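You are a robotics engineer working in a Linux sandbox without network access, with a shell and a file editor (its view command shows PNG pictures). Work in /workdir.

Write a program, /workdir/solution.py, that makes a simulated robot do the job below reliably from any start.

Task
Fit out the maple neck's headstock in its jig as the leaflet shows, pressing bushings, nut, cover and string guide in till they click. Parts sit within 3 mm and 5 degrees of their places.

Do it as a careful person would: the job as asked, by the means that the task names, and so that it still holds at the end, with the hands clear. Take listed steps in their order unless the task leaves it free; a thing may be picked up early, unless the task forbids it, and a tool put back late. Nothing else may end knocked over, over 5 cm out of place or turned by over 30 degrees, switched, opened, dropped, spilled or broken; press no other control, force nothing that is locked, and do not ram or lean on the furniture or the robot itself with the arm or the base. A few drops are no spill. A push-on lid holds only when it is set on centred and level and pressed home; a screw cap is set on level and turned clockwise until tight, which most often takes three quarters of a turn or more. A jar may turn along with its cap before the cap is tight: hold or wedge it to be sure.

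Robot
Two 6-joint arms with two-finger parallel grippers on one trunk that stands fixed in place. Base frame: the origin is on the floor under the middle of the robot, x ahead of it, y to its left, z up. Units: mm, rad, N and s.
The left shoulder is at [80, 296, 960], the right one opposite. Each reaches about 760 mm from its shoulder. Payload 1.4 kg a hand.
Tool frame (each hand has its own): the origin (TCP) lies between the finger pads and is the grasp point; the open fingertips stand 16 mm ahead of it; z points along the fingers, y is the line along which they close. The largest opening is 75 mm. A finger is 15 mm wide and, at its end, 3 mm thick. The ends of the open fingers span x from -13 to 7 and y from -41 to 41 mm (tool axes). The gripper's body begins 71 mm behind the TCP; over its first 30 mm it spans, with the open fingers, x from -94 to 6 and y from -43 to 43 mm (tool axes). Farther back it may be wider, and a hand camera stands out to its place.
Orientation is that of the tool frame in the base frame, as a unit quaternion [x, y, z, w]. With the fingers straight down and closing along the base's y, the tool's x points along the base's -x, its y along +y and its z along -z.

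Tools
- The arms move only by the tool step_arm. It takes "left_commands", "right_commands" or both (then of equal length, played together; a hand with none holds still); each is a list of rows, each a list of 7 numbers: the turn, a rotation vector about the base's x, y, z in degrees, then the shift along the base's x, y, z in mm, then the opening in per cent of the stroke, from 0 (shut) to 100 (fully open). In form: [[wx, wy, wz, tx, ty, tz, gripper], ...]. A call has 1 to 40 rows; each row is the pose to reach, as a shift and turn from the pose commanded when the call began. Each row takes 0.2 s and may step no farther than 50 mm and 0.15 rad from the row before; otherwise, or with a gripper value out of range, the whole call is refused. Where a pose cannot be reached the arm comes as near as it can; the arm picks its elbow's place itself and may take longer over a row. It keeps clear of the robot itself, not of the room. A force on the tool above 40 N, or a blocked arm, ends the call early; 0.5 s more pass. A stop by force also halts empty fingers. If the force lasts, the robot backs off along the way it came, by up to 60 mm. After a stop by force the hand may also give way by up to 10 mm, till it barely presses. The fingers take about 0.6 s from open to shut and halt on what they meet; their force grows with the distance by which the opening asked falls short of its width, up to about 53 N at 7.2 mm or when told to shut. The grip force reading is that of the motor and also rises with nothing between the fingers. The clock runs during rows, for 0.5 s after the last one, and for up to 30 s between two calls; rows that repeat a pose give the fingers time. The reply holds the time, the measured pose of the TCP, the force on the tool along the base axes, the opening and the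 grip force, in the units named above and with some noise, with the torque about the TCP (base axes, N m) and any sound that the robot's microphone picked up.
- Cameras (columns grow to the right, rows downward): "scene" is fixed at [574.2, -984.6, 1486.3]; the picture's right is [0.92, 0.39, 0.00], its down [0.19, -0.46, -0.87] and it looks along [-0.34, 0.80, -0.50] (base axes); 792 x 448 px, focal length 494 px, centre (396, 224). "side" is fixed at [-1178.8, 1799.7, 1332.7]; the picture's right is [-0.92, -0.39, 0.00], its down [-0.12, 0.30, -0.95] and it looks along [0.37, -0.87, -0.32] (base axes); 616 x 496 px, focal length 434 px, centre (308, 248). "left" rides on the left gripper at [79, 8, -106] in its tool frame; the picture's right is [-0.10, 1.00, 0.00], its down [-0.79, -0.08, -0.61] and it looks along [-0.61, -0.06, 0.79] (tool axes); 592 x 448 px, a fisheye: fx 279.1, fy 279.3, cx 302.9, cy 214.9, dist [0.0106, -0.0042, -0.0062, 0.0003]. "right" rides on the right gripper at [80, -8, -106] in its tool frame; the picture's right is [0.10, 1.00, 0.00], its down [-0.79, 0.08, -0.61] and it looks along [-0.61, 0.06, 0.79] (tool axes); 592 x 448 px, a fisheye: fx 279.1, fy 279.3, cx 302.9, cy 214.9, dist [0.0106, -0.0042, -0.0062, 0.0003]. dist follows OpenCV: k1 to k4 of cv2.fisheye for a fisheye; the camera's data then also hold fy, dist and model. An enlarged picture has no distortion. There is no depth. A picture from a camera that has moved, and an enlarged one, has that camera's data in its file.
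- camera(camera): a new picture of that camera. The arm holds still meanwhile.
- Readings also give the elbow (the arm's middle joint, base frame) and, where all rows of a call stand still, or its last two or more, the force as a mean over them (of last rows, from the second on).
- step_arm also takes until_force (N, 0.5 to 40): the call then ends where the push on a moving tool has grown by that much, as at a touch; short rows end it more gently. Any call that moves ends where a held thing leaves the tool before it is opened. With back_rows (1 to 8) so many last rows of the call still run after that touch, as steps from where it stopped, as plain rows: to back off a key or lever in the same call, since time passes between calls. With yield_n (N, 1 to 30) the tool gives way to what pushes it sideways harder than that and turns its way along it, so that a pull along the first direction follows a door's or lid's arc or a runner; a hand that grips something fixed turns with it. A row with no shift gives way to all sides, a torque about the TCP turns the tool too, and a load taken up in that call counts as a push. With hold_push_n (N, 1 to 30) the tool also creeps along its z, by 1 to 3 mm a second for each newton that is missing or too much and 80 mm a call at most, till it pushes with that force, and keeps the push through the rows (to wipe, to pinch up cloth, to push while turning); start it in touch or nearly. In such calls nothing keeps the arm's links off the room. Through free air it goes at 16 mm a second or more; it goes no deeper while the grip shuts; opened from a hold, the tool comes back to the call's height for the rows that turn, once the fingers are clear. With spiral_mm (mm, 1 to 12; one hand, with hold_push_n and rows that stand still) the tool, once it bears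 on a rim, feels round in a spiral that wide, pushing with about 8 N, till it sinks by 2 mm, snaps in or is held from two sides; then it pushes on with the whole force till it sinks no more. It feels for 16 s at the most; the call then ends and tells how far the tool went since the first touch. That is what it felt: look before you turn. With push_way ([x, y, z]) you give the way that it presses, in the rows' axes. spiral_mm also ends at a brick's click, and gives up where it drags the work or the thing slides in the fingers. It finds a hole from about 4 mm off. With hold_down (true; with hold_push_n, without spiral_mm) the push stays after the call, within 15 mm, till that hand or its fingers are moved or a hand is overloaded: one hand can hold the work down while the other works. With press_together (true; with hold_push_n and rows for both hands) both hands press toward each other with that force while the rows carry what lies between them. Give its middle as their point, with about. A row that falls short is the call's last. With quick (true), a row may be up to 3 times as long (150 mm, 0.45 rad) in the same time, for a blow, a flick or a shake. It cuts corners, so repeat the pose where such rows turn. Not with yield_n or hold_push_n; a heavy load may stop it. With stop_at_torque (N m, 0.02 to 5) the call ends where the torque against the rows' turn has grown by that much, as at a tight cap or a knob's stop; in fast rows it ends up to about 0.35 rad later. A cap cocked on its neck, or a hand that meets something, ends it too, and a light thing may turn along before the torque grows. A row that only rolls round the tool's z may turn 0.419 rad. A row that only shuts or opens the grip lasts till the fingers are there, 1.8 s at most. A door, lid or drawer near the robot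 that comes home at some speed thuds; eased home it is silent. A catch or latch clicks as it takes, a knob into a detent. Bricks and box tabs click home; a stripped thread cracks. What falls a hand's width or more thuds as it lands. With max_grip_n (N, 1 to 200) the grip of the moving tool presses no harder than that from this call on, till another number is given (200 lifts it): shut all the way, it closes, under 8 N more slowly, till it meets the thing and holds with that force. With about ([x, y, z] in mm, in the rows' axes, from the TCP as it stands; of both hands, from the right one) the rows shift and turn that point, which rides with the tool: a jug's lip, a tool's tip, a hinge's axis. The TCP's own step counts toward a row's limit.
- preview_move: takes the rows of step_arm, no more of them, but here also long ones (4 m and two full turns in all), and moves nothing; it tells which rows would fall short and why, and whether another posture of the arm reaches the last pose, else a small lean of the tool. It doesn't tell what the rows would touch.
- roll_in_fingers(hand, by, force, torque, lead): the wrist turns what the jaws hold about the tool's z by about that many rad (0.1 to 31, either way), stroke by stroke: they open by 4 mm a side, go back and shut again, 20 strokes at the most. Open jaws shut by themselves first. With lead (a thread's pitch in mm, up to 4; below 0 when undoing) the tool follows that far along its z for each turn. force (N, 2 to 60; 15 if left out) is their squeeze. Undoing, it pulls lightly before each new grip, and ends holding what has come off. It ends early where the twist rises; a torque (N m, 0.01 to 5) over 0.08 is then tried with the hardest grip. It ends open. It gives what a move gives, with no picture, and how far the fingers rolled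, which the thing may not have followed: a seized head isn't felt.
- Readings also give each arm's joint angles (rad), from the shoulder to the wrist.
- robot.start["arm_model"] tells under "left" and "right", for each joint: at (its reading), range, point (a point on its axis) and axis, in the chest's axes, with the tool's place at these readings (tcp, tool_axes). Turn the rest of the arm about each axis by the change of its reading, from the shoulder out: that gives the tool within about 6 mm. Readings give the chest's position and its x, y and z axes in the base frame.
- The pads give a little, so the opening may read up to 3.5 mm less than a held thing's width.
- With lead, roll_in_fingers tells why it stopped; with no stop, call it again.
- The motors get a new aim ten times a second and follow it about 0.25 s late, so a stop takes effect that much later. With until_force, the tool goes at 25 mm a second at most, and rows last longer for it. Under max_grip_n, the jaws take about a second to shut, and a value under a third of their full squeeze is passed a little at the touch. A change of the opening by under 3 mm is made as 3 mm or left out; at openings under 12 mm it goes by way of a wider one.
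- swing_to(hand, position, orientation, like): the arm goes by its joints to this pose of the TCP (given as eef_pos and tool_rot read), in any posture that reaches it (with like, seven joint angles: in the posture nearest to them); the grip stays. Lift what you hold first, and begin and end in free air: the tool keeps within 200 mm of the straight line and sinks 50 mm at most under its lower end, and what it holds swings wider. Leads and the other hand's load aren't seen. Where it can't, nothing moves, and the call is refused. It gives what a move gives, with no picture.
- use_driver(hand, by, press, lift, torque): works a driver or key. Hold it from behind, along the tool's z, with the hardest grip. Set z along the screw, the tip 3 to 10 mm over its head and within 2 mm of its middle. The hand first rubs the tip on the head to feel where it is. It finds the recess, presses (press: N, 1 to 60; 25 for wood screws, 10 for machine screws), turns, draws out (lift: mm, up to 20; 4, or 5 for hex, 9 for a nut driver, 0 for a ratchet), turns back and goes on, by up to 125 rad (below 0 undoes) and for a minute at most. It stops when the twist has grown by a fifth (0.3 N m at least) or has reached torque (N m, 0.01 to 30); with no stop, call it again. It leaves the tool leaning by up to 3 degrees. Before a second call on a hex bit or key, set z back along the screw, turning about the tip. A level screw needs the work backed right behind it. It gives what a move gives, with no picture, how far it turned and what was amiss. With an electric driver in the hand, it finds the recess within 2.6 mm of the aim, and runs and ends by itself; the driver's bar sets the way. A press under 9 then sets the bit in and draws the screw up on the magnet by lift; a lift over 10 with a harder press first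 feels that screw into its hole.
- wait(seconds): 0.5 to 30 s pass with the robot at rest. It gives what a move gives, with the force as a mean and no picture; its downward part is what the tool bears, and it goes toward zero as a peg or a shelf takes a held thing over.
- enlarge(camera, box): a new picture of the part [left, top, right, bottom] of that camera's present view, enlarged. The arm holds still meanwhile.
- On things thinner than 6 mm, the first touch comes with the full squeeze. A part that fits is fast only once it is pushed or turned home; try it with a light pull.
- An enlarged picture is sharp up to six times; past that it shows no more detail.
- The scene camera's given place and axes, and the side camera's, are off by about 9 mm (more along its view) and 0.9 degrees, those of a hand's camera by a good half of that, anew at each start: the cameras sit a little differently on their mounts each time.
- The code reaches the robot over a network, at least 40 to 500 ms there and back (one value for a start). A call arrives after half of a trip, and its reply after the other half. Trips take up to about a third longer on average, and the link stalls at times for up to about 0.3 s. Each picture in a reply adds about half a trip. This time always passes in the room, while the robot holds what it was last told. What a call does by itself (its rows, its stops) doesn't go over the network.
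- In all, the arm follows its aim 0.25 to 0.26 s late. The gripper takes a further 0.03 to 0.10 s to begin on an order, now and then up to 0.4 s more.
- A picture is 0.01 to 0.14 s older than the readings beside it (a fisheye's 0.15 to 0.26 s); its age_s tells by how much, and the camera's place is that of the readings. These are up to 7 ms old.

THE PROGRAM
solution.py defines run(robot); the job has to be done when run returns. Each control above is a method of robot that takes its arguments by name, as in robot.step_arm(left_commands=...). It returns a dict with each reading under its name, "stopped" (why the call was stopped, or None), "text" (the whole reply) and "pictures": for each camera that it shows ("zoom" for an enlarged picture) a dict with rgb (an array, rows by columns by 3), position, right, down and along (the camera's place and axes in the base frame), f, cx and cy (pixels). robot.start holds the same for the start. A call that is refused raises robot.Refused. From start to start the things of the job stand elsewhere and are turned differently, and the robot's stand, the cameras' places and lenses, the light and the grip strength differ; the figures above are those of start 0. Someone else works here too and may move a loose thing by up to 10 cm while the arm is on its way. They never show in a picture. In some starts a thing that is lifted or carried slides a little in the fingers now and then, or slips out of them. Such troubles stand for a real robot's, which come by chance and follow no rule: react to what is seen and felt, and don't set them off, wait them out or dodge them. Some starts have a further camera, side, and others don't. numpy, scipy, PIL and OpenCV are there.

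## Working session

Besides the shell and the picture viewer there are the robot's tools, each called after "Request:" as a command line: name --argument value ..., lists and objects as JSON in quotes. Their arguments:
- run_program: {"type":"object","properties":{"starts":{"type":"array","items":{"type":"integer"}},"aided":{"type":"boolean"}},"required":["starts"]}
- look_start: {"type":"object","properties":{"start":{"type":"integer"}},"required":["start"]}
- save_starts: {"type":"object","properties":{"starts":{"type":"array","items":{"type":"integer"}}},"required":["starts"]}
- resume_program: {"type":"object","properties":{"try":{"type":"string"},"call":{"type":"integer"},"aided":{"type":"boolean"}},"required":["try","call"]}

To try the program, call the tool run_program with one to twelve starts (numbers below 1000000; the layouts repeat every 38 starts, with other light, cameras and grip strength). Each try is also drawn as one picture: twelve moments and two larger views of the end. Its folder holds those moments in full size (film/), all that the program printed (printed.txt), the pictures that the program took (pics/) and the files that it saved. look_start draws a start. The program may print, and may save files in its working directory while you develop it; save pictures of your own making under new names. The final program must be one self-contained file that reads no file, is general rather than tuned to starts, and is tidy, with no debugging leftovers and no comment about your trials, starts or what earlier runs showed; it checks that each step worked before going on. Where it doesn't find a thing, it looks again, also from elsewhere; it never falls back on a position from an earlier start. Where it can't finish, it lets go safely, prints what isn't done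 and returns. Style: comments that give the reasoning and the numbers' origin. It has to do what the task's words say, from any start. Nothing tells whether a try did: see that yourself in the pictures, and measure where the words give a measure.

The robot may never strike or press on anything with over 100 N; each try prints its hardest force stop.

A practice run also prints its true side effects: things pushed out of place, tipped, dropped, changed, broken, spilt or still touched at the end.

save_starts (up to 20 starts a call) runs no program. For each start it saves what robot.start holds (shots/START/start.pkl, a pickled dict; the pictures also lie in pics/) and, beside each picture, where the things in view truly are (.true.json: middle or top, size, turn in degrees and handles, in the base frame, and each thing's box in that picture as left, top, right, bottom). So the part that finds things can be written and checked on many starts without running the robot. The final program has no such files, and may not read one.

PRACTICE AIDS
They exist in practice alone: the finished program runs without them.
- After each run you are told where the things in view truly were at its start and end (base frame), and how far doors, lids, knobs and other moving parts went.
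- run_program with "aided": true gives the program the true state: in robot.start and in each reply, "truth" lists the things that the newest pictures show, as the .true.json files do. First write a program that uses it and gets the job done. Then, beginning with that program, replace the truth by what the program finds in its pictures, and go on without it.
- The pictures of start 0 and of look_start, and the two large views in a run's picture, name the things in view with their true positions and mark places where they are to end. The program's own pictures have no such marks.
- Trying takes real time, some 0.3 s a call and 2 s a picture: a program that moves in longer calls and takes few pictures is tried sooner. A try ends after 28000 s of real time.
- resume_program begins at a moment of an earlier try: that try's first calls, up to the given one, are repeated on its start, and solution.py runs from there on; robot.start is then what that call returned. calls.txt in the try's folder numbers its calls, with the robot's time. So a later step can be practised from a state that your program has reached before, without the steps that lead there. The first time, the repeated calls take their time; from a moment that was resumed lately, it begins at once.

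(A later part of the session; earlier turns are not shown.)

View /workdir/v/a.png

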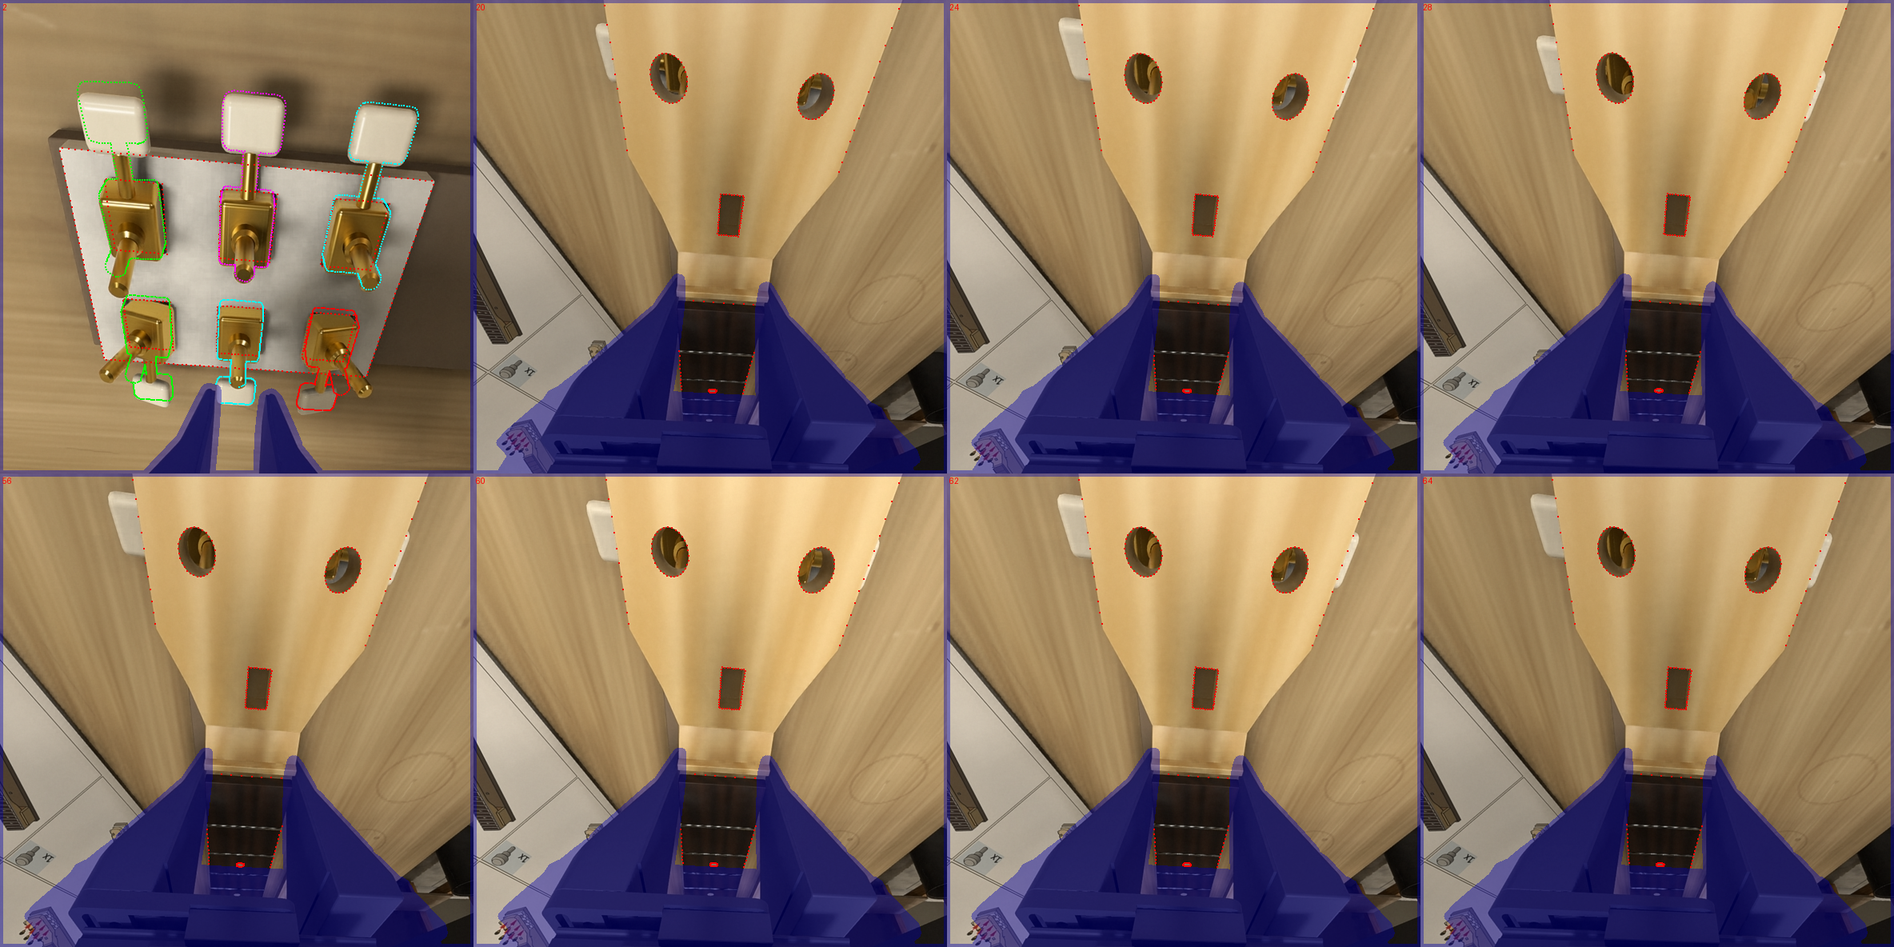

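```bash
cd /workdir; ls; ls dev dev/src; wc -l dev/src/*; cat dev/mk.sh; cat dev/log.py
```

```text
dev
pics
runs
shots
solution.py
start0
v
dev:
a1.py
align.pkl
arm1.py
arm2.py
arm3.py
base.py
e1.py
e2.py
kin.py
lib.py
log.py
m2.py
m3.py
meas.py
mk.sh
mont.py
ortho.py
sfm.py
sfm1.pkl
sfm2.pkl
sfm2.py
sfm3.pkl
sfm3.py
src
src_old1
src_old2
t.py
t2.py
t3.py
tab.py
x1.py
x2.py
x3.py
x4.py
x5.py
x6.py
x7.py
x8.py
x9.py

dev/src:
a_geom.py
b_shapes.py
c_vision.py
d_arm.py
e_world.py
f_job.py
g_hands.py
h_neck.py
   94 dev/src/a_geom.py
  162 dev/src/b_shapes.py
  194 dev/src/c_vision.py
  348 dev/src/d_arm.py
  248 dev/src/e_world.py
  145 dev/src/f_job.py
  117 dev/src/g_hands.py
  108 dev/src/h_neck.py
 1416 total
#!/bin/sh
# dev build: sources + optional experiment + logging
cd /workdir; cat dev/src/*.py $@ dev/log.py > solution.py; python3 -c "import ast;ast.parse(open('solution.py').read())"

# ======================= development only
import pickle as _pk, time as _time
_LOG={'calls':[],'views':[],'notes':[]}
class _Rec:
    def __init__(s,r): s._r=r;s.start=r.start;s.Refused=r.Refused;s.n=0
    def __getattr__(s,name):
        def f(**kw):
            s.n+=1;_LOG['n']=s.n
            try: r=getattr(s._r,name)(**kw)
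            except Exception as e:
                _LOG['calls'].append((name,kw,{'error':str(e)}));raise
            _LOG['calls'].append((name,kw,{k:(v if k!='pictures' else {c:{a:b for a,b in p.items() if a!='rgb'} for c,p in v.items()}) for k,v in r.items()}))
            if name=='step_arm' and _LOG.get('talk',1):
                t=[l for l in r['text'].split('\n') if not l.startswith(('time_s','left_','right_','chest ','left joints','right joints','left joint','right joint'))]
                if t: print('   #%d'%s.n,' | '.join(t)[:400])
            return r
        return f
_look=Arm.look
def _look2(self,*a,**k):
    v=_look(self,*a,**k);v.n=_LOG['n']
    _LOG['views'].append(dict(n=v.n,side=self.side,T=v.T,tool=v.tool,width=v.width,state=v.state,lens={a:b for a,b in v.lens.items() if a!='rgb'}))
    return v
Arm.look=_look2
_Fit=Fit.__init__
def _Fit2(self,shape,views,T,*a,**k):
    _Fit(self,shape,views,T,*a,**k)
    name=[n for n,s in globals().items() if s is shape]
    _LOG['notes'].append(dict(kind='fit',shape=name[0] if name else '?',views=[getattr(v,'n',0) for v in views],T0=T,T=self.T,support=self.support,count=self.count,a=a,k=k))
Fit.__init__=_Fit2
_run_arms=run_arms
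def run_arms(plans,**k):
    before={a:(a.q.copy(),a.q_aim.copy()) for a in plans}
    try: return _run_arms(plans,**k)
    finally:
        import sys
        for a in plans: _LOG['notes'].append(dict(kind='run',n=_LOG['n'],side=a.side,who=[sys._getframe(i).f_code.co_name for i in (1,2,3)],q0=before[a][0],aim0=before[a][1],aims=np.array(plans[a]),q=a.q.copy(),tool=a.tool(),J=a.forward(a.q)[1],k=k))
np.set_printoptions(precision=2,suppress=True,linewidth=200)
def s6(T): s=six_of(T);return np.r_[s[:3],np.degrees(s[3:])]
class _P(_pk.Pickler):
    def persistent_id(s,o):
        if isinstance(o,_Rec): return 'robot'
        if isinstance(o,(type,Shape)) or type(o).__name__ in ('function','Kind'):
            for n,g in globals().items():
                if g is o: return n
def checkpoint(obj,name):
    with open('ck_%s.pkl'%name,'wb') as f: _P(f).dump(obj)
    print('== checkpoint',name,'call',_LOG['n'])
def restore(robot,path):
    class U(_pk.Unpickler):
        def persistent_load(s,n): return robot if n=='robot' else globals()[n]
    return U(open(path,'rb')).load()
_run=run
def run(robot):
    t0=_time.time();rec=_Rec(robot)
    try: _run(rec)
    finally:
        _LOG['start']={k:(v if k!='pictures' else {c:{a:b for a,b in p.items() if a!='rgb'} for c,p in v.items()}) for k,v in robot.start.items()}
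        _pk.dump(_LOG,open('log.pkl','wb'));print('calls',rec.n,'pics',len(_LOG['views']),'real %.0f s cpu %.0f s'%(_time.time()-t0,_time.process_time()))
```

```bash
cd /workdir; cat dev/src/a_geom.py dev/src/b_shapes.py
```

```text
"""Fit out a guitar neck's headstock in its jig."""
import functools
import itertools

import cv2
import numpy as np
from scipy.spatial import ConvexHull
from scipy.spatial.transform import Rotation


class Failure(Exception):
    """A step did not work."""


# --------------------------------------------------------------------------- poses (4 x 4)

def pose(place=(0, 0, 0), turn=(0, 0, 0)):
    T = np.eye(4)
    T[:3, :3] = cv2.Rodrigues(np.array(turn, float))[0]
    T[:3, 3] = place
    return T


def shift(x=0.0, y=0.0, z=0.0):
    return pose((x, y, z))


def spin(x=0.0, y=0.0, z=0.0):
    """A turn about the origin, from a rotation vector in degrees."""
    return pose(turn=np.radians([x, y, z]))


def raised(T, height):
    return shift(z=height) @ T


def nudge(six):
    return pose(six[:3], six[3:6])


def six_of(T):
    return np.r_[T[:3, 3], Rotation.from_matrix(T[:3, :3]).as_rotvec()]


def inv(T):
    U = np.eye(4)
    U[:3, :3] = T[:3, :3].T
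    U[:3, 3] = -T[:3, 3] @ T[:3, :3]
    return U


def carry(T, points):
    return np.asarray(points, float) @ T[:3, :3].T + T[:3, 3]


def gap(A, B):
    """The shift and the turn, both in base axes, that lead from pose(s) A to pose(s) B."""
    way = B[..., :3, 3] - A[..., :3, 3]
    turn = Rotation.from_matrix((B[..., :3, :3] @ np.swapaxes(A[..., :3, :3], -1, -2)).reshape(-1, 3, 3))
    return np.concatenate([way, turn.as_rotvec().reshape(way.shape)], -1)


def between(A, B, step=20.0, count=None):
    """Evenly spaced poses on the straight way from A (left out) to B."""
    way = gap(A, B)
    count = count or int(max(norm(way[:3]) / step, norm(way[3:]) / 0.1)) + 1
    poses = []
    for part in np.arange(1, count + 1) / count:
        T = pose(turn=part * way[3:]) @ A
        T[:3, 3] = A[:3, 3] + part * way[:3]
        poses.append(T)
    return poses


def norm(v):
    return np.linalg.norm(v, axis=-1)


def unit(v):
    return v / np.maximum(norm(v), 1e-9)[..., None]


def yaw_of(T):
    return np.degrees(np.arctan2(T[1, 0], T[0, 0]))


def lean_of(T):
    """The angle between the pose's z axis and the vertical, in degrees."""
    return np.degrees(np.arccos(np.clip(T[2, 2], -1, 1)))


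def wrap(degrees, period=360):
    return (degrees + period / 2) % period - period / 2


# --------------------------------------------------------------------------- shapes
# A tone says how the inside of an edge differs from its outside: (lighter, yellower).
GOLD, WHITE, STEEL, BLACK = (-0.2, 1.0), (0.6, -0.8), (0.0, -1.0), (-0.8, -0.6)
LIGHTER, DARKER, ANY = (1.0, 0.0), (-1.0, 0.0), (0.0, 0.0)


def trace(corners, step, closed=True):
    """Points about `step` apart along a polygon, with the direction of travel at each."""
    corners = np.array(corners, float)
    if closed:
        corners = np.vstack([corners, corners[:1]])
    legs = np.diff(corners, axis=0)
    ends = np.cumsum(norm(legs))
    count = max(2, int(ends[-1] / step))
    at = (np.arange(count) + 0.5) * ends[-1] / count
    leg = np.searchsorted(ends, at)
    way = unit(legs[leg])
    return corners[leg + 1] - way * (ends[leg] - at)[:, None], way


def mark(corners, tone, step=1.0, closed=True):
    """An edge drawn on a level face, running anticlockwise as seen from above."""
    return *trace(corners, step, closed), tone


def ring(x, y, z, radius, count=32):
    angle = np.arange(count) * 2 * np.pi / count
    return np.c_[x + radius * np.cos(angle), y + radius * np.sin(angle), np.full(count, z)]


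def oblong(x, y, z, size_x, size_y):
    return [(x + i * size_x / 2, y + j * size_y / 2, z) for i, j in ((-1, -1), (1, -1), (1, 1), (-1, 1))]


def lathe(*profile):
    """Points of a body of revolution about z, from (radius, height) pairs."""
    return np.vstack([ring(0, 0, z, radius) for radius, z in profile])


def block(low, high, radius=0.0):
    """Points of a box whose edges are rounded with this radius."""
    corners = np.array(list(itertools.product(*zip(np.add(low, radius), np.subtract(high, radius)))))
    ball = unit(np.array([v for v in itertools.product((-2, -1, 0, 1, 2), repeat=3) if 2 in np.abs(v)], float))
    return (corners[:, None] + radius * ball).reshape(-1, 3)


class Solid:
    """A convex body."""

    def __init__(self, points, tone=ANY):
        hull = ConvexHull(points)
        self.points = hull.points[hull.vertices]
        self.planes = np.unique(hull.equations.round(3), axis=0)
        self.tone = tone

    def outline(self, eye, step):
        """Its silhouette from `eye`, running anticlockwise as seen from there."""
        ahead = unit(self.points.mean(0) - eye)
        right = unit(np.cross(ahead, (0.3, 0.5, 0.81)))
        rays = self.points - eye
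        flat = np.c_[rays @ right, rays @ np.cross(right, ahead)] / (rays @ ahead)[:, None]
        return trace(self.points[cv2.convexHull(1000 * flat.astype('f4'), returnPoints=False).ravel()], step)

    def crossed(self, eye, points):
        """How far along each ray from `eye` (1 is at its point) the body begins; inf on a miss."""
        height = self.planes[:, :3] @ eye + self.planes[:, 3]
        rate = (points - eye) @ self.planes[:, :3].T
        at = -height / np.where(np.abs(rate) < 1e-9, 1e-9, rate)
        enter, leave = np.where(rate < 0, at, 0).max(1), np.where(rate >= 0, at, np.inf).min(1)
        return np.where(enter < leave, enter, np.inf)


class Shape:
    """Convex solids, of which the silhouette shows (a point every `step` mm), and marks.

    `bulk` lists the convex bodies that the hand must keep clear of, where these are not the solids.
    """

    def __init__(self, solids=(), marks=(), step=1.0, bulk=None):
        self.solids, self.marks, self.step = list(solids), list(marks), step
        self.bulk = [np.array(body, float) for body in bulk or [solid.points for solid in self.solids]]
        self.points = np.vstack([solid.points for solid in self.solids] + [edge[0] for edge in self.marks])

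    def edges(self, eye):
        """Points, directions and tones of the edges seen from `eye` (in the shape's own frame)."""
        found = list(self.marks)
        for solid in self.solids:
            points, way = solid.outline(eye, self.step)
            keep = np.ones(len(points), bool)
            for other in self.solids:
                if other is not solid:
                    # An edge in front of a solid of its own colour shows as little as a hidden one.
                    keep &= other.crossed(eye, points) > (1e9 if other.tone == solid.tone else 1)
            found.append((points[keep], way[keep], solid.tone))
        return (np.vstack([f[0] for f in found]), np.vstack([f[1] for f in found]),
                np.vstack([np.tile(f[2], (len(f[0]), 1)) for f in found]))


def colour_all(tone, *bodies):
    return [Solid(points, tone) for points in bodies]


# All sizes below were measured from enlarged pictures, in mm. Heights count from the bench's top,
# which the calibration holds at BENCH.
BENCH = 740.0

# Neck: the origin lies on its underside, below the middle pair of holes; y points to the heel.
HEADSTOCK, FRETBOARD, NUT_END, HEEL = 14.0, 26.0, 118.0, 578.0
HOLES = [(x, y) for x in (-21, 21) for y in (-38, 0, 38)]
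GUIDE_HOLE, COVER_SLOT, NUT_SLOT = (0, 19, HEADSTOCK), (0, 76, HEADSTOCK), (0, 114.7, 20.5)
FRETS = NUT_END + 648 * (1 - 2 ** (-np.arange(20) / 12))
DOTS = [(x, FRETS[n - 1:n + 1].mean()) for n in (3, 5, 7, 9, 12, 15, 17, 19) for x in ((-11, 11) if n == 12 else (0,))]
RIM = [(12, -68), (28, -63), (34, -52), (36, 58)]
NECK = Shape(
    [Solid([(side * half, y, z) for side in (-1, 1) for half, y in ((21.5, NUT_END), (29, HEEL))
            for z in (20.5, FRETBOARD)], BLACK)],
    [mark(ring(x, y, HEADSTOCK, 5.1), DARKER) for x, y in HOLES]
    + [mark(ring(*GUIDE_HOLE, 2.25), DARKER), mark(oblong(*COVER_SLOT, 8.8, 16.7), DARKER),
       mark([(x, y, HEADSTOCK) for x, y in [(-x, y) for x, y in RIM[::-1]] + RIM], ANY, 3.0, closed=False)]
    + [mark(ring(x, y, FRETBOARD + 0.3, 2.93), LIGHTER, 0.7) for x, y in DOTS], step=5.0,
    bulk=[block((-36, -68, 0), (36, 94, HEADSTOCK)), block((-23, 102, 0), (23, 111, 24.6)),
          block((-26, NUT_END, 0), (26, 350, FRETBOARD)), block((-29, 350, 0), (29, HEEL, FRETBOARD))])
HEADSTOCK_BODY = Shape([Solid([(side * x, y, z) for side in (-1, 1) for x, y in RIM + [(22, NUT_END)] for z in (0, HEADSTOCK)])])

# Jig: the origin lies on the bench, below the middle of the plate; y points to the cradle.
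PLATE, POCKET, NECK_SEAT = 21.0, 16.0, 29.0
JIG = Shape(marks=[mark(oblong(x, y, PLATE, 22.9, 18.9), ANY, 1.5) for x, y in HOLES]
            + [mark(oblong(0, 0, PLATE, 80, 120), WHITE, 2.0)],
            bulk=[block((-40, -62, 0), (40, 580, 10)), block((-40, -60, 0), (40, 60, PLATE)),
                  block((-40, 508, 0), (40, 568, 42))]
            # The leaflet's stand leans away behind the jig.
            + [block((65 + 0.55 * z, -20, 0), (400, 540, z + 40)) for z in range(0, 320, 40)])
CRADLE = Shape(marks=[mark(oblong(x, 538, 42, 8, 60), ANY, 1.5) for x in (-35.5, 35.5)])  # in the jig's frame

# Rack: the origin lies on the bench, below the cover's place. It stands beside the jig.
RACK_TOP, RACK_BY_JIG = 12.0, shift(-100, 368)
PINS = [(0, 50 + 37 * k) for k in range(6)]
RACK = Shape(marks=[mark(oblong(0, 80, RACK_TOP, 40, 350), ANY, 2.0)],
             bulk=[block((-20, -95, 0), (20, 255, RACK_TOP))] + [ring(x, y, RACK_TOP + 6, 2.5, 8) for x, y in PINS])

# Loose parts: the origin is the middle of the underside.
HEAD = Shape(colour_all(GOLD, block((-10.8, -8.8, 0), (10.8, 8.8, 13), 1.5), lathe((2.9, 12), (2.9, 39.2), (2.1, 40)),
                        carry(shift(z=9) @ spin(y=90), lathe((2.4, 10), (2.4, 26))))
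             + [Solid(block((23, -9, 6), (37, 9, 12), 2.9), WHITE)], step=0.8)
BUSHING = Shape(colour_all(GOLD, lathe((7.1, 6.4), (7.1, 10.2), (6.6, 10.7)), lathe((4.4, 0), (4.75, 0.4), (4.75, 6.9))),
                [mark(ring(0, 0, 10.7, 3.7), ANY, 0.5)], step=0.4)
NUT = Shape([Solid(block((-21.5, -3, 0), (21.5, 3, 10.8), 0.7), WHITE)], step=0.6)
COVER = Shape(colour_all(BLACK, block((-12, -15, 7.3), (12, 15, 11), 0.8), block((-4, -8, 0), (4, 8, 7.8), 0.4)), step=0.6)
GUIDE = Shape(colour_all(ANY, lathe((6, 13.5), (6, 17.5), (4.5, 19)), lathe((3.5, 8), (3.5, 14)), lathe((2, 0), (2, 8.5))),
              [mark(ring(0, 0, 19, 4.5), ANY, 0.4)], step=0.4)

# Gripper, in the tool's frame. A finger's sections: z, from and to in x, from and to beyond the opening.
FINGER = [(14.3, -7.4, 5.85, 0, 2.8), (-12.4, -28.2, 5.7, 0.45, 7.6), (-46.7, -51.1, 5.9, 2.5, 21.6), (-72, -80, 6, 2.5, 33)]
PALM = Shape([Solid(block((-94, -48, -130), (8, 48, -58)))])


@functools.lru_cache(64)
def fingers(opening):
    sections = [[[(x, side * (opening / 2 + y), z) for x in (x0, x1) for y in (y0, y1)] for z, x0, x1, y0, y1 in FINGER]
                for side in (-1, 1)]
    return Shape([Solid(a + b, DARKER) for finger in sections for a, b in zip(finger, finger[1:])], step=0.7)
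```

```bash
cd /workdir; cat dev/src/c_vision.py
```

```text
# --------------------------------------------------------------------------- seeing

def to_pixels(lens, points):
    """Pixel places of points given in the camera's frame; (0, 0) is the first pixel's middle."""
    x, y, z = np.moveaxis(points, -1, 0)
    if 'dist' in lens:
        radius = np.hypot(x, y) + 1e-9
        angle = np.arctan2(radius, z)
        gain = angle * np.polyval(np.r_[lens['dist'][::-1], 1], angle ** 2) / radius
    else:
        gain = 1 / np.maximum(z, 1e-3)
    return np.stack([lens['cx'] + lens['f'] * gain * x, lens['cy'] + lens.get('fy', lens['f']) * gain * y], -1) - 0.5


def sample(image, pixels):
    return cv2.remap(image, pixels.astype('f4'), None, cv2.INTER_LINEAR)


def tones(rgb):
    """Lightness and yellowness as logarithms, which keep their contrast in a shadow."""
    return np.stack([np.log(rgb.mean(-1) + 40) * 1.4,
                     np.log((rgb[..., :2].mean(-1) + 12) / (rgb[..., 2] + 12)) * 1.2], -1)


class View:
    """A picture, the pose of the camera that took it, and the mask of its usable pixels."""

    def __init__(self, picture, T):
        self.lens, self.T = picture, T
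        self.rgb = cv2.GaussianBlur(picture['rgb'].astype('f4'), (0, 0), 0.7)
        self.uncover()

    def uncover(self):
        self.clear = np.zeros(self.rgb.shape[:2], 'u1')
        self.clear[4:-4, 4:-4] = 1

    def project(self, points):
        return to_pixels(self.lens, carry(inv(self.T), points))

    def cover(self, shape, T, margin=1.0, floor=-np.inf):
        """Rule out the pixels that a shape hides (above `floor`), and `margin` mm round them."""
        for solid in shape.solids:
            points = carry(T, solid.outline(carry(inv(T), self.T[:3, 3]), 3.0)[0])
            if points[:, 2].max() < floor or carry(inv(self.T), points)[:, 2].min() < 5:
                continue
            points[:, 2] = np.maximum(points[:, 2], floor)
            scale = self.lens['f'] / norm(points.mean(0) - self.T[:3, 3])
            outline = cv2.convexHull(np.clip(self.project(points), -9000, 9000).round().astype('i4'))
            cv2.fillConvexPoly(self.clear, outline, 0)
            cv2.polylines(self.clear, [outline], True, 0, int(2 * margin * scale) + 1)

    def edges(self, shape, T, floor=-np.inf):
        """The shape's edges that should show here: points, tones, pixels, outward normals."""
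        points, way, tone = shape.edges(carry(inv(T), self.T[:3, 3]))
        world = carry(T, points)
        pixels = self.project(world)
        along = unit(self.project(carry(T, points + 0.01 * way)) - pixels)
        keep = (sample(self.clear, np.clip(pixels, -9, 9000)[None])[0] > 0) & (world[:, 2] > floor)
        return points[keep], tone[keep], pixels[keep], along[keep][:, ::-1] * (-1, 1)


def find_edges(view, pixels, normals, tone, reach):
    """For each pixel, how far along its normal the nearest good edge lies, and how strong it is."""
    stride = np.maximum(reach / 12, 0.5)[:, None]
    offsets = np.arange(-16, 17) * stride
    line = pixels[:, None] + offsets[..., None] * normals[:, None]
    along = normals[:, None, ::-1] * (-1, 1) * np.maximum(stride, 0.8)[..., None]
    rgb = np.mean([sample(view.rgb, line + k * along) for k in range(-2, 3)], 0, float)
    # A logarithm would pull a blurred edge toward its dark side, so its tangent is used here.
    mean = rgb.mean(1, keepdims=True)
    profile = (tones(mean + 0.01 * (rgb - mean)) - tones(mean)) * 100
    drop = (profile[:, :-4] + profile[:, 1:-3] - profile[:, 3:-1] - profile[:, 4:]) / 2
    plain = norm(drop)
    known = np.any(tone, axis=1)[:, None]
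    strength = np.where(known, 0.75 * np.maximum((drop * tone[:, None]).sum(-1), 0) + 0.25 * plain, plain)
    strength *= sample(view.clear, line[:, 2:-2]) > 0
    left, middle, right = strength[:, :-2], strength[:, 1:-1], strength[:, 2:]
    peak = offsets[:, 3:-3] + 0.5 * stride * (left - right) / np.minimum(left + right - 2 * middle, -1e-6)
    merit = np.sqrt(middle) * (middle >= np.maximum(left, right)) * np.exp(-(peak / reach[:, None]) ** 2)
    pick = np.arange(len(pixels)), merit.argmax(1)
    return peak[pick], middle[pick] * (merit[pick] > 0)


class Fit:
    """A shape's pose from its edges in the views, starting at T, which is known to within `spread`.

    T: the pose found. info: what the pictures alone tell of it (inverse covariance of a nudge in
    the shape's frame). support: the share of the expected edges that are there. count: their number.
    """

    def __init__(self, shape, views, T, spread, reach=2.0, floor=-np.inf, frame=None):
        # `spread` holds in `frame`, if one is given. The 7th unknown: edges that all lie a little outside.
        local = np.eye(4) if frame is None else inv(frame) @ T
        about = np.eye(7)
        about[:3, :3] = about[3:6, 3:6] = local[:3, :3]
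        about[:3, 3:6] = np.cross(local[:3, 3], local[:3, :3].T).T
        prior = about.T @ np.diag(np.r_[spread, 0.1] ** -2.0) @ about
        self.T, self.info, self.support, self.count = T, np.zeros((6, 6)), 0.0, 0
        for radius in np.geomspace(reach, 0.5, 5).tolist() + [0.5]:
            rows = [self.measure(shape, view, radius, floor) for view in views]
            slope, miss, strength = (np.concatenate(column) for column in zip(*rows))
            if len(miss) < 8:
                return
            drift = np.r_[six_of(inv(T) @ self.T), 0]
            step = np.zeros(7)
            for _ in range(6):
                rest = miss - slope @ step
                # Edges are good to about 0.06 mm, but neighbours err alike: 40 count in full at most.
                weight = (strength / (strength + 0.08)) ** 2 / (1 + (3 * rest / radius) ** 2) ** 2
                weight *= min(1, 40 / len(miss)) / (0.06 * radius / 0.5) ** 2
                info = slope.T @ (slope * weight[:, None])
                step = np.linalg.solve(info + prior, slope.T @ (weight * miss) - prior @ drift)
            self.T = self.T @ nudge(step)
        self.info = info[:6, :6] - np.outer(info[6, :6], info[6, :6]) / (info[6, 6] + prior[6, 6])
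        self.support = np.mean((np.abs(miss - slope @ step) < 0.25) & (strength > 0.05))
        self.count = len(miss)

    def measure(self, shape, view, radius, floor):
        points, tone, pixels, normals = view.edges(shape, self.T, floor)
        if not len(points):
            return np.zeros((0, 7)), np.zeros(0), np.zeros(0)
        moved = view.project(carry(self.T, points[:, None] + 0.01 * np.eye(3))) - pixels[:, None]
        pull = (moved * normals[:, None]).sum(-1) / 0.01  # pixels along the normal for each mm
        scale = norm(pull)
        offset, strength = find_edges(view, pixels, normals, tone, np.maximum(radius * scale, 2.0))
        slope = np.c_[pull, np.cross(points, pull), scale] / scale[:, None]
        return slope, offset / scale, strength


def search(shape, view, poses, reach, grain=1.0, floor=-np.inf):
    """Slide the shape level, up to `reach` mm from each of the poses (which share one place).

    Gives the best pose and the share of the shape's edges that it explains. The picture is
    resampled on a level plane, `grain` mm a pixel, where sliding is a correlation.
    """
    eye = view.T[:3, 3]
    drawn = []
    for T in poses:
        points, way, tone = shape.edges(carry(inv(T), eye))
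        middle = np.array(view.clear.shape[::-1]) / 2
        keep = (np.abs(view.project(carry(T, points)) - middle) < 1.2 * middle).all(1)
        keep &= carry(T, points)[:, 2] > floor
        if keep.sum() < 8:
            return poses[0], 0.0
        drawn.append((carry(T, points[keep]), carry(T, (points + 0.01 * way)[keep]), tone[keep]))
    level = np.median(drawn[0][0][:, 2])

    def flatten(points):
        return (eye + (points - eye) * (level - eye[2]) / (points[:, 2:] - eye[2]))[:, :2] / grain

    every = flatten(np.vstack([d[0] for d in drawn]))
    low, pad = np.floor(every.min(0)).astype(int), int(reach / grain)
    size = np.ceil(every.max(0)).astype(int) - low + 1
    x, y = np.meshgrid(*(np.arange(a - pad, a + n + pad) * grain for a, n in zip(low, size)), indexing='ij')
    pixels = np.clip(view.project(np.dstack([x, y, np.full(x.shape, level)])), -9, 9000)
    blur = 0.4 * grain * view.lens['f'] / norm(drawn[0][0].mean(0) - eye)
    image = cv2.GaussianBlur(tones(sample(cv2.GaussianBlur(view.rgb, (0, 0), blur), pixels)), (0, 0), 1.0)
    clear = cv2.erode(sample(view.clear, pixels), np.ones((5, 5), 'u1')).astype('f4')
    gx, gy = np.gradient(image, axis=(0, 1))
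    # Every clear edge counts alike, so that a faint outline that fits beats a bright one that doesn't.
    gain = clear / np.sqrt((gx ** 2 + gy ** 2).sum(-1) + 0.04 ** 2)
    gx, gy = gx * gain[..., None], gy * gain[..., None]
    fields = [*np.moveaxis(np.dstack([gx, gy]), -1, 0), (gx ** 2 - gy ** 2).sum(-1), (2 * gx * gy).sum(-1), clear]
    best, found = -1.0, poses[0]
    for T, (points, ahead, tone) in zip(poses, drawn):
        place = flatten(points)
        tx, ty = unit(flatten(ahead) - place).T
        plain = ~np.any(tone, axis=1)
        weights = [*(-ty * tone.T), *(tx * tone.T), plain * (ty ** 2 - tx ** 2), plain * -2 * tx * ty, tx * 0 + 1]
        sums = []
        for field, weight in zip(fields, weights):
            stamp = np.zeros(size, 'f4')
            np.add.at(stamp, tuple((place.round().astype(int) - low).T), weight)
            sums.append(cv2.matchTemplate(field.astype('f4'), stamp, cv2.TM_CCORR) if weight.any() else 0)
        score = sum(sums[:-1]) / np.maximum(sums[-1], min(0.7 * len(place), 200))
        if score.max() > best:
            i, j = np.unravel_index(score.argmax(), score.shape)
            best, found = score.max(), shift((i - pad) * grain, (j - pad) * grain) @ T
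    return found, best


def spots(view, centre, reach, tone, size):
    """Places within `reach` of `centre`, at its height, where a patch under `size` mm has this tone."""
    x, y = np.meshgrid(*(np.arange(c - reach, c + reach) for c in centre[:2]), indexing='ij')
    places = np.dstack([x, y, np.full(x.shape, centre[2])])
    pixels = np.clip(view.project(places), -9, 9000)
    image = (tones(sample(view.rgb, pixels)) @ tone).astype('f4')
    clear = cv2.erode(sample(view.clear, pixels), np.ones((5, 5), 'u1')) > 0
    image[~clear] = np.median(image[clear]) if clear.any() else 0
    disc = cv2.getStructuringElement(cv2.MORPH_ELLIPSE, (size, size))
    image = cv2.GaussianBlur(cv2.morphologyEx(image, cv2.MORPH_TOPHAT, disc), (0, 0), size / 7)
    peaks = (image >= cv2.dilate(image, disc)) & (image > 0.12) & clear
    return places[peaks][np.argsort(-image[peaks])]
```

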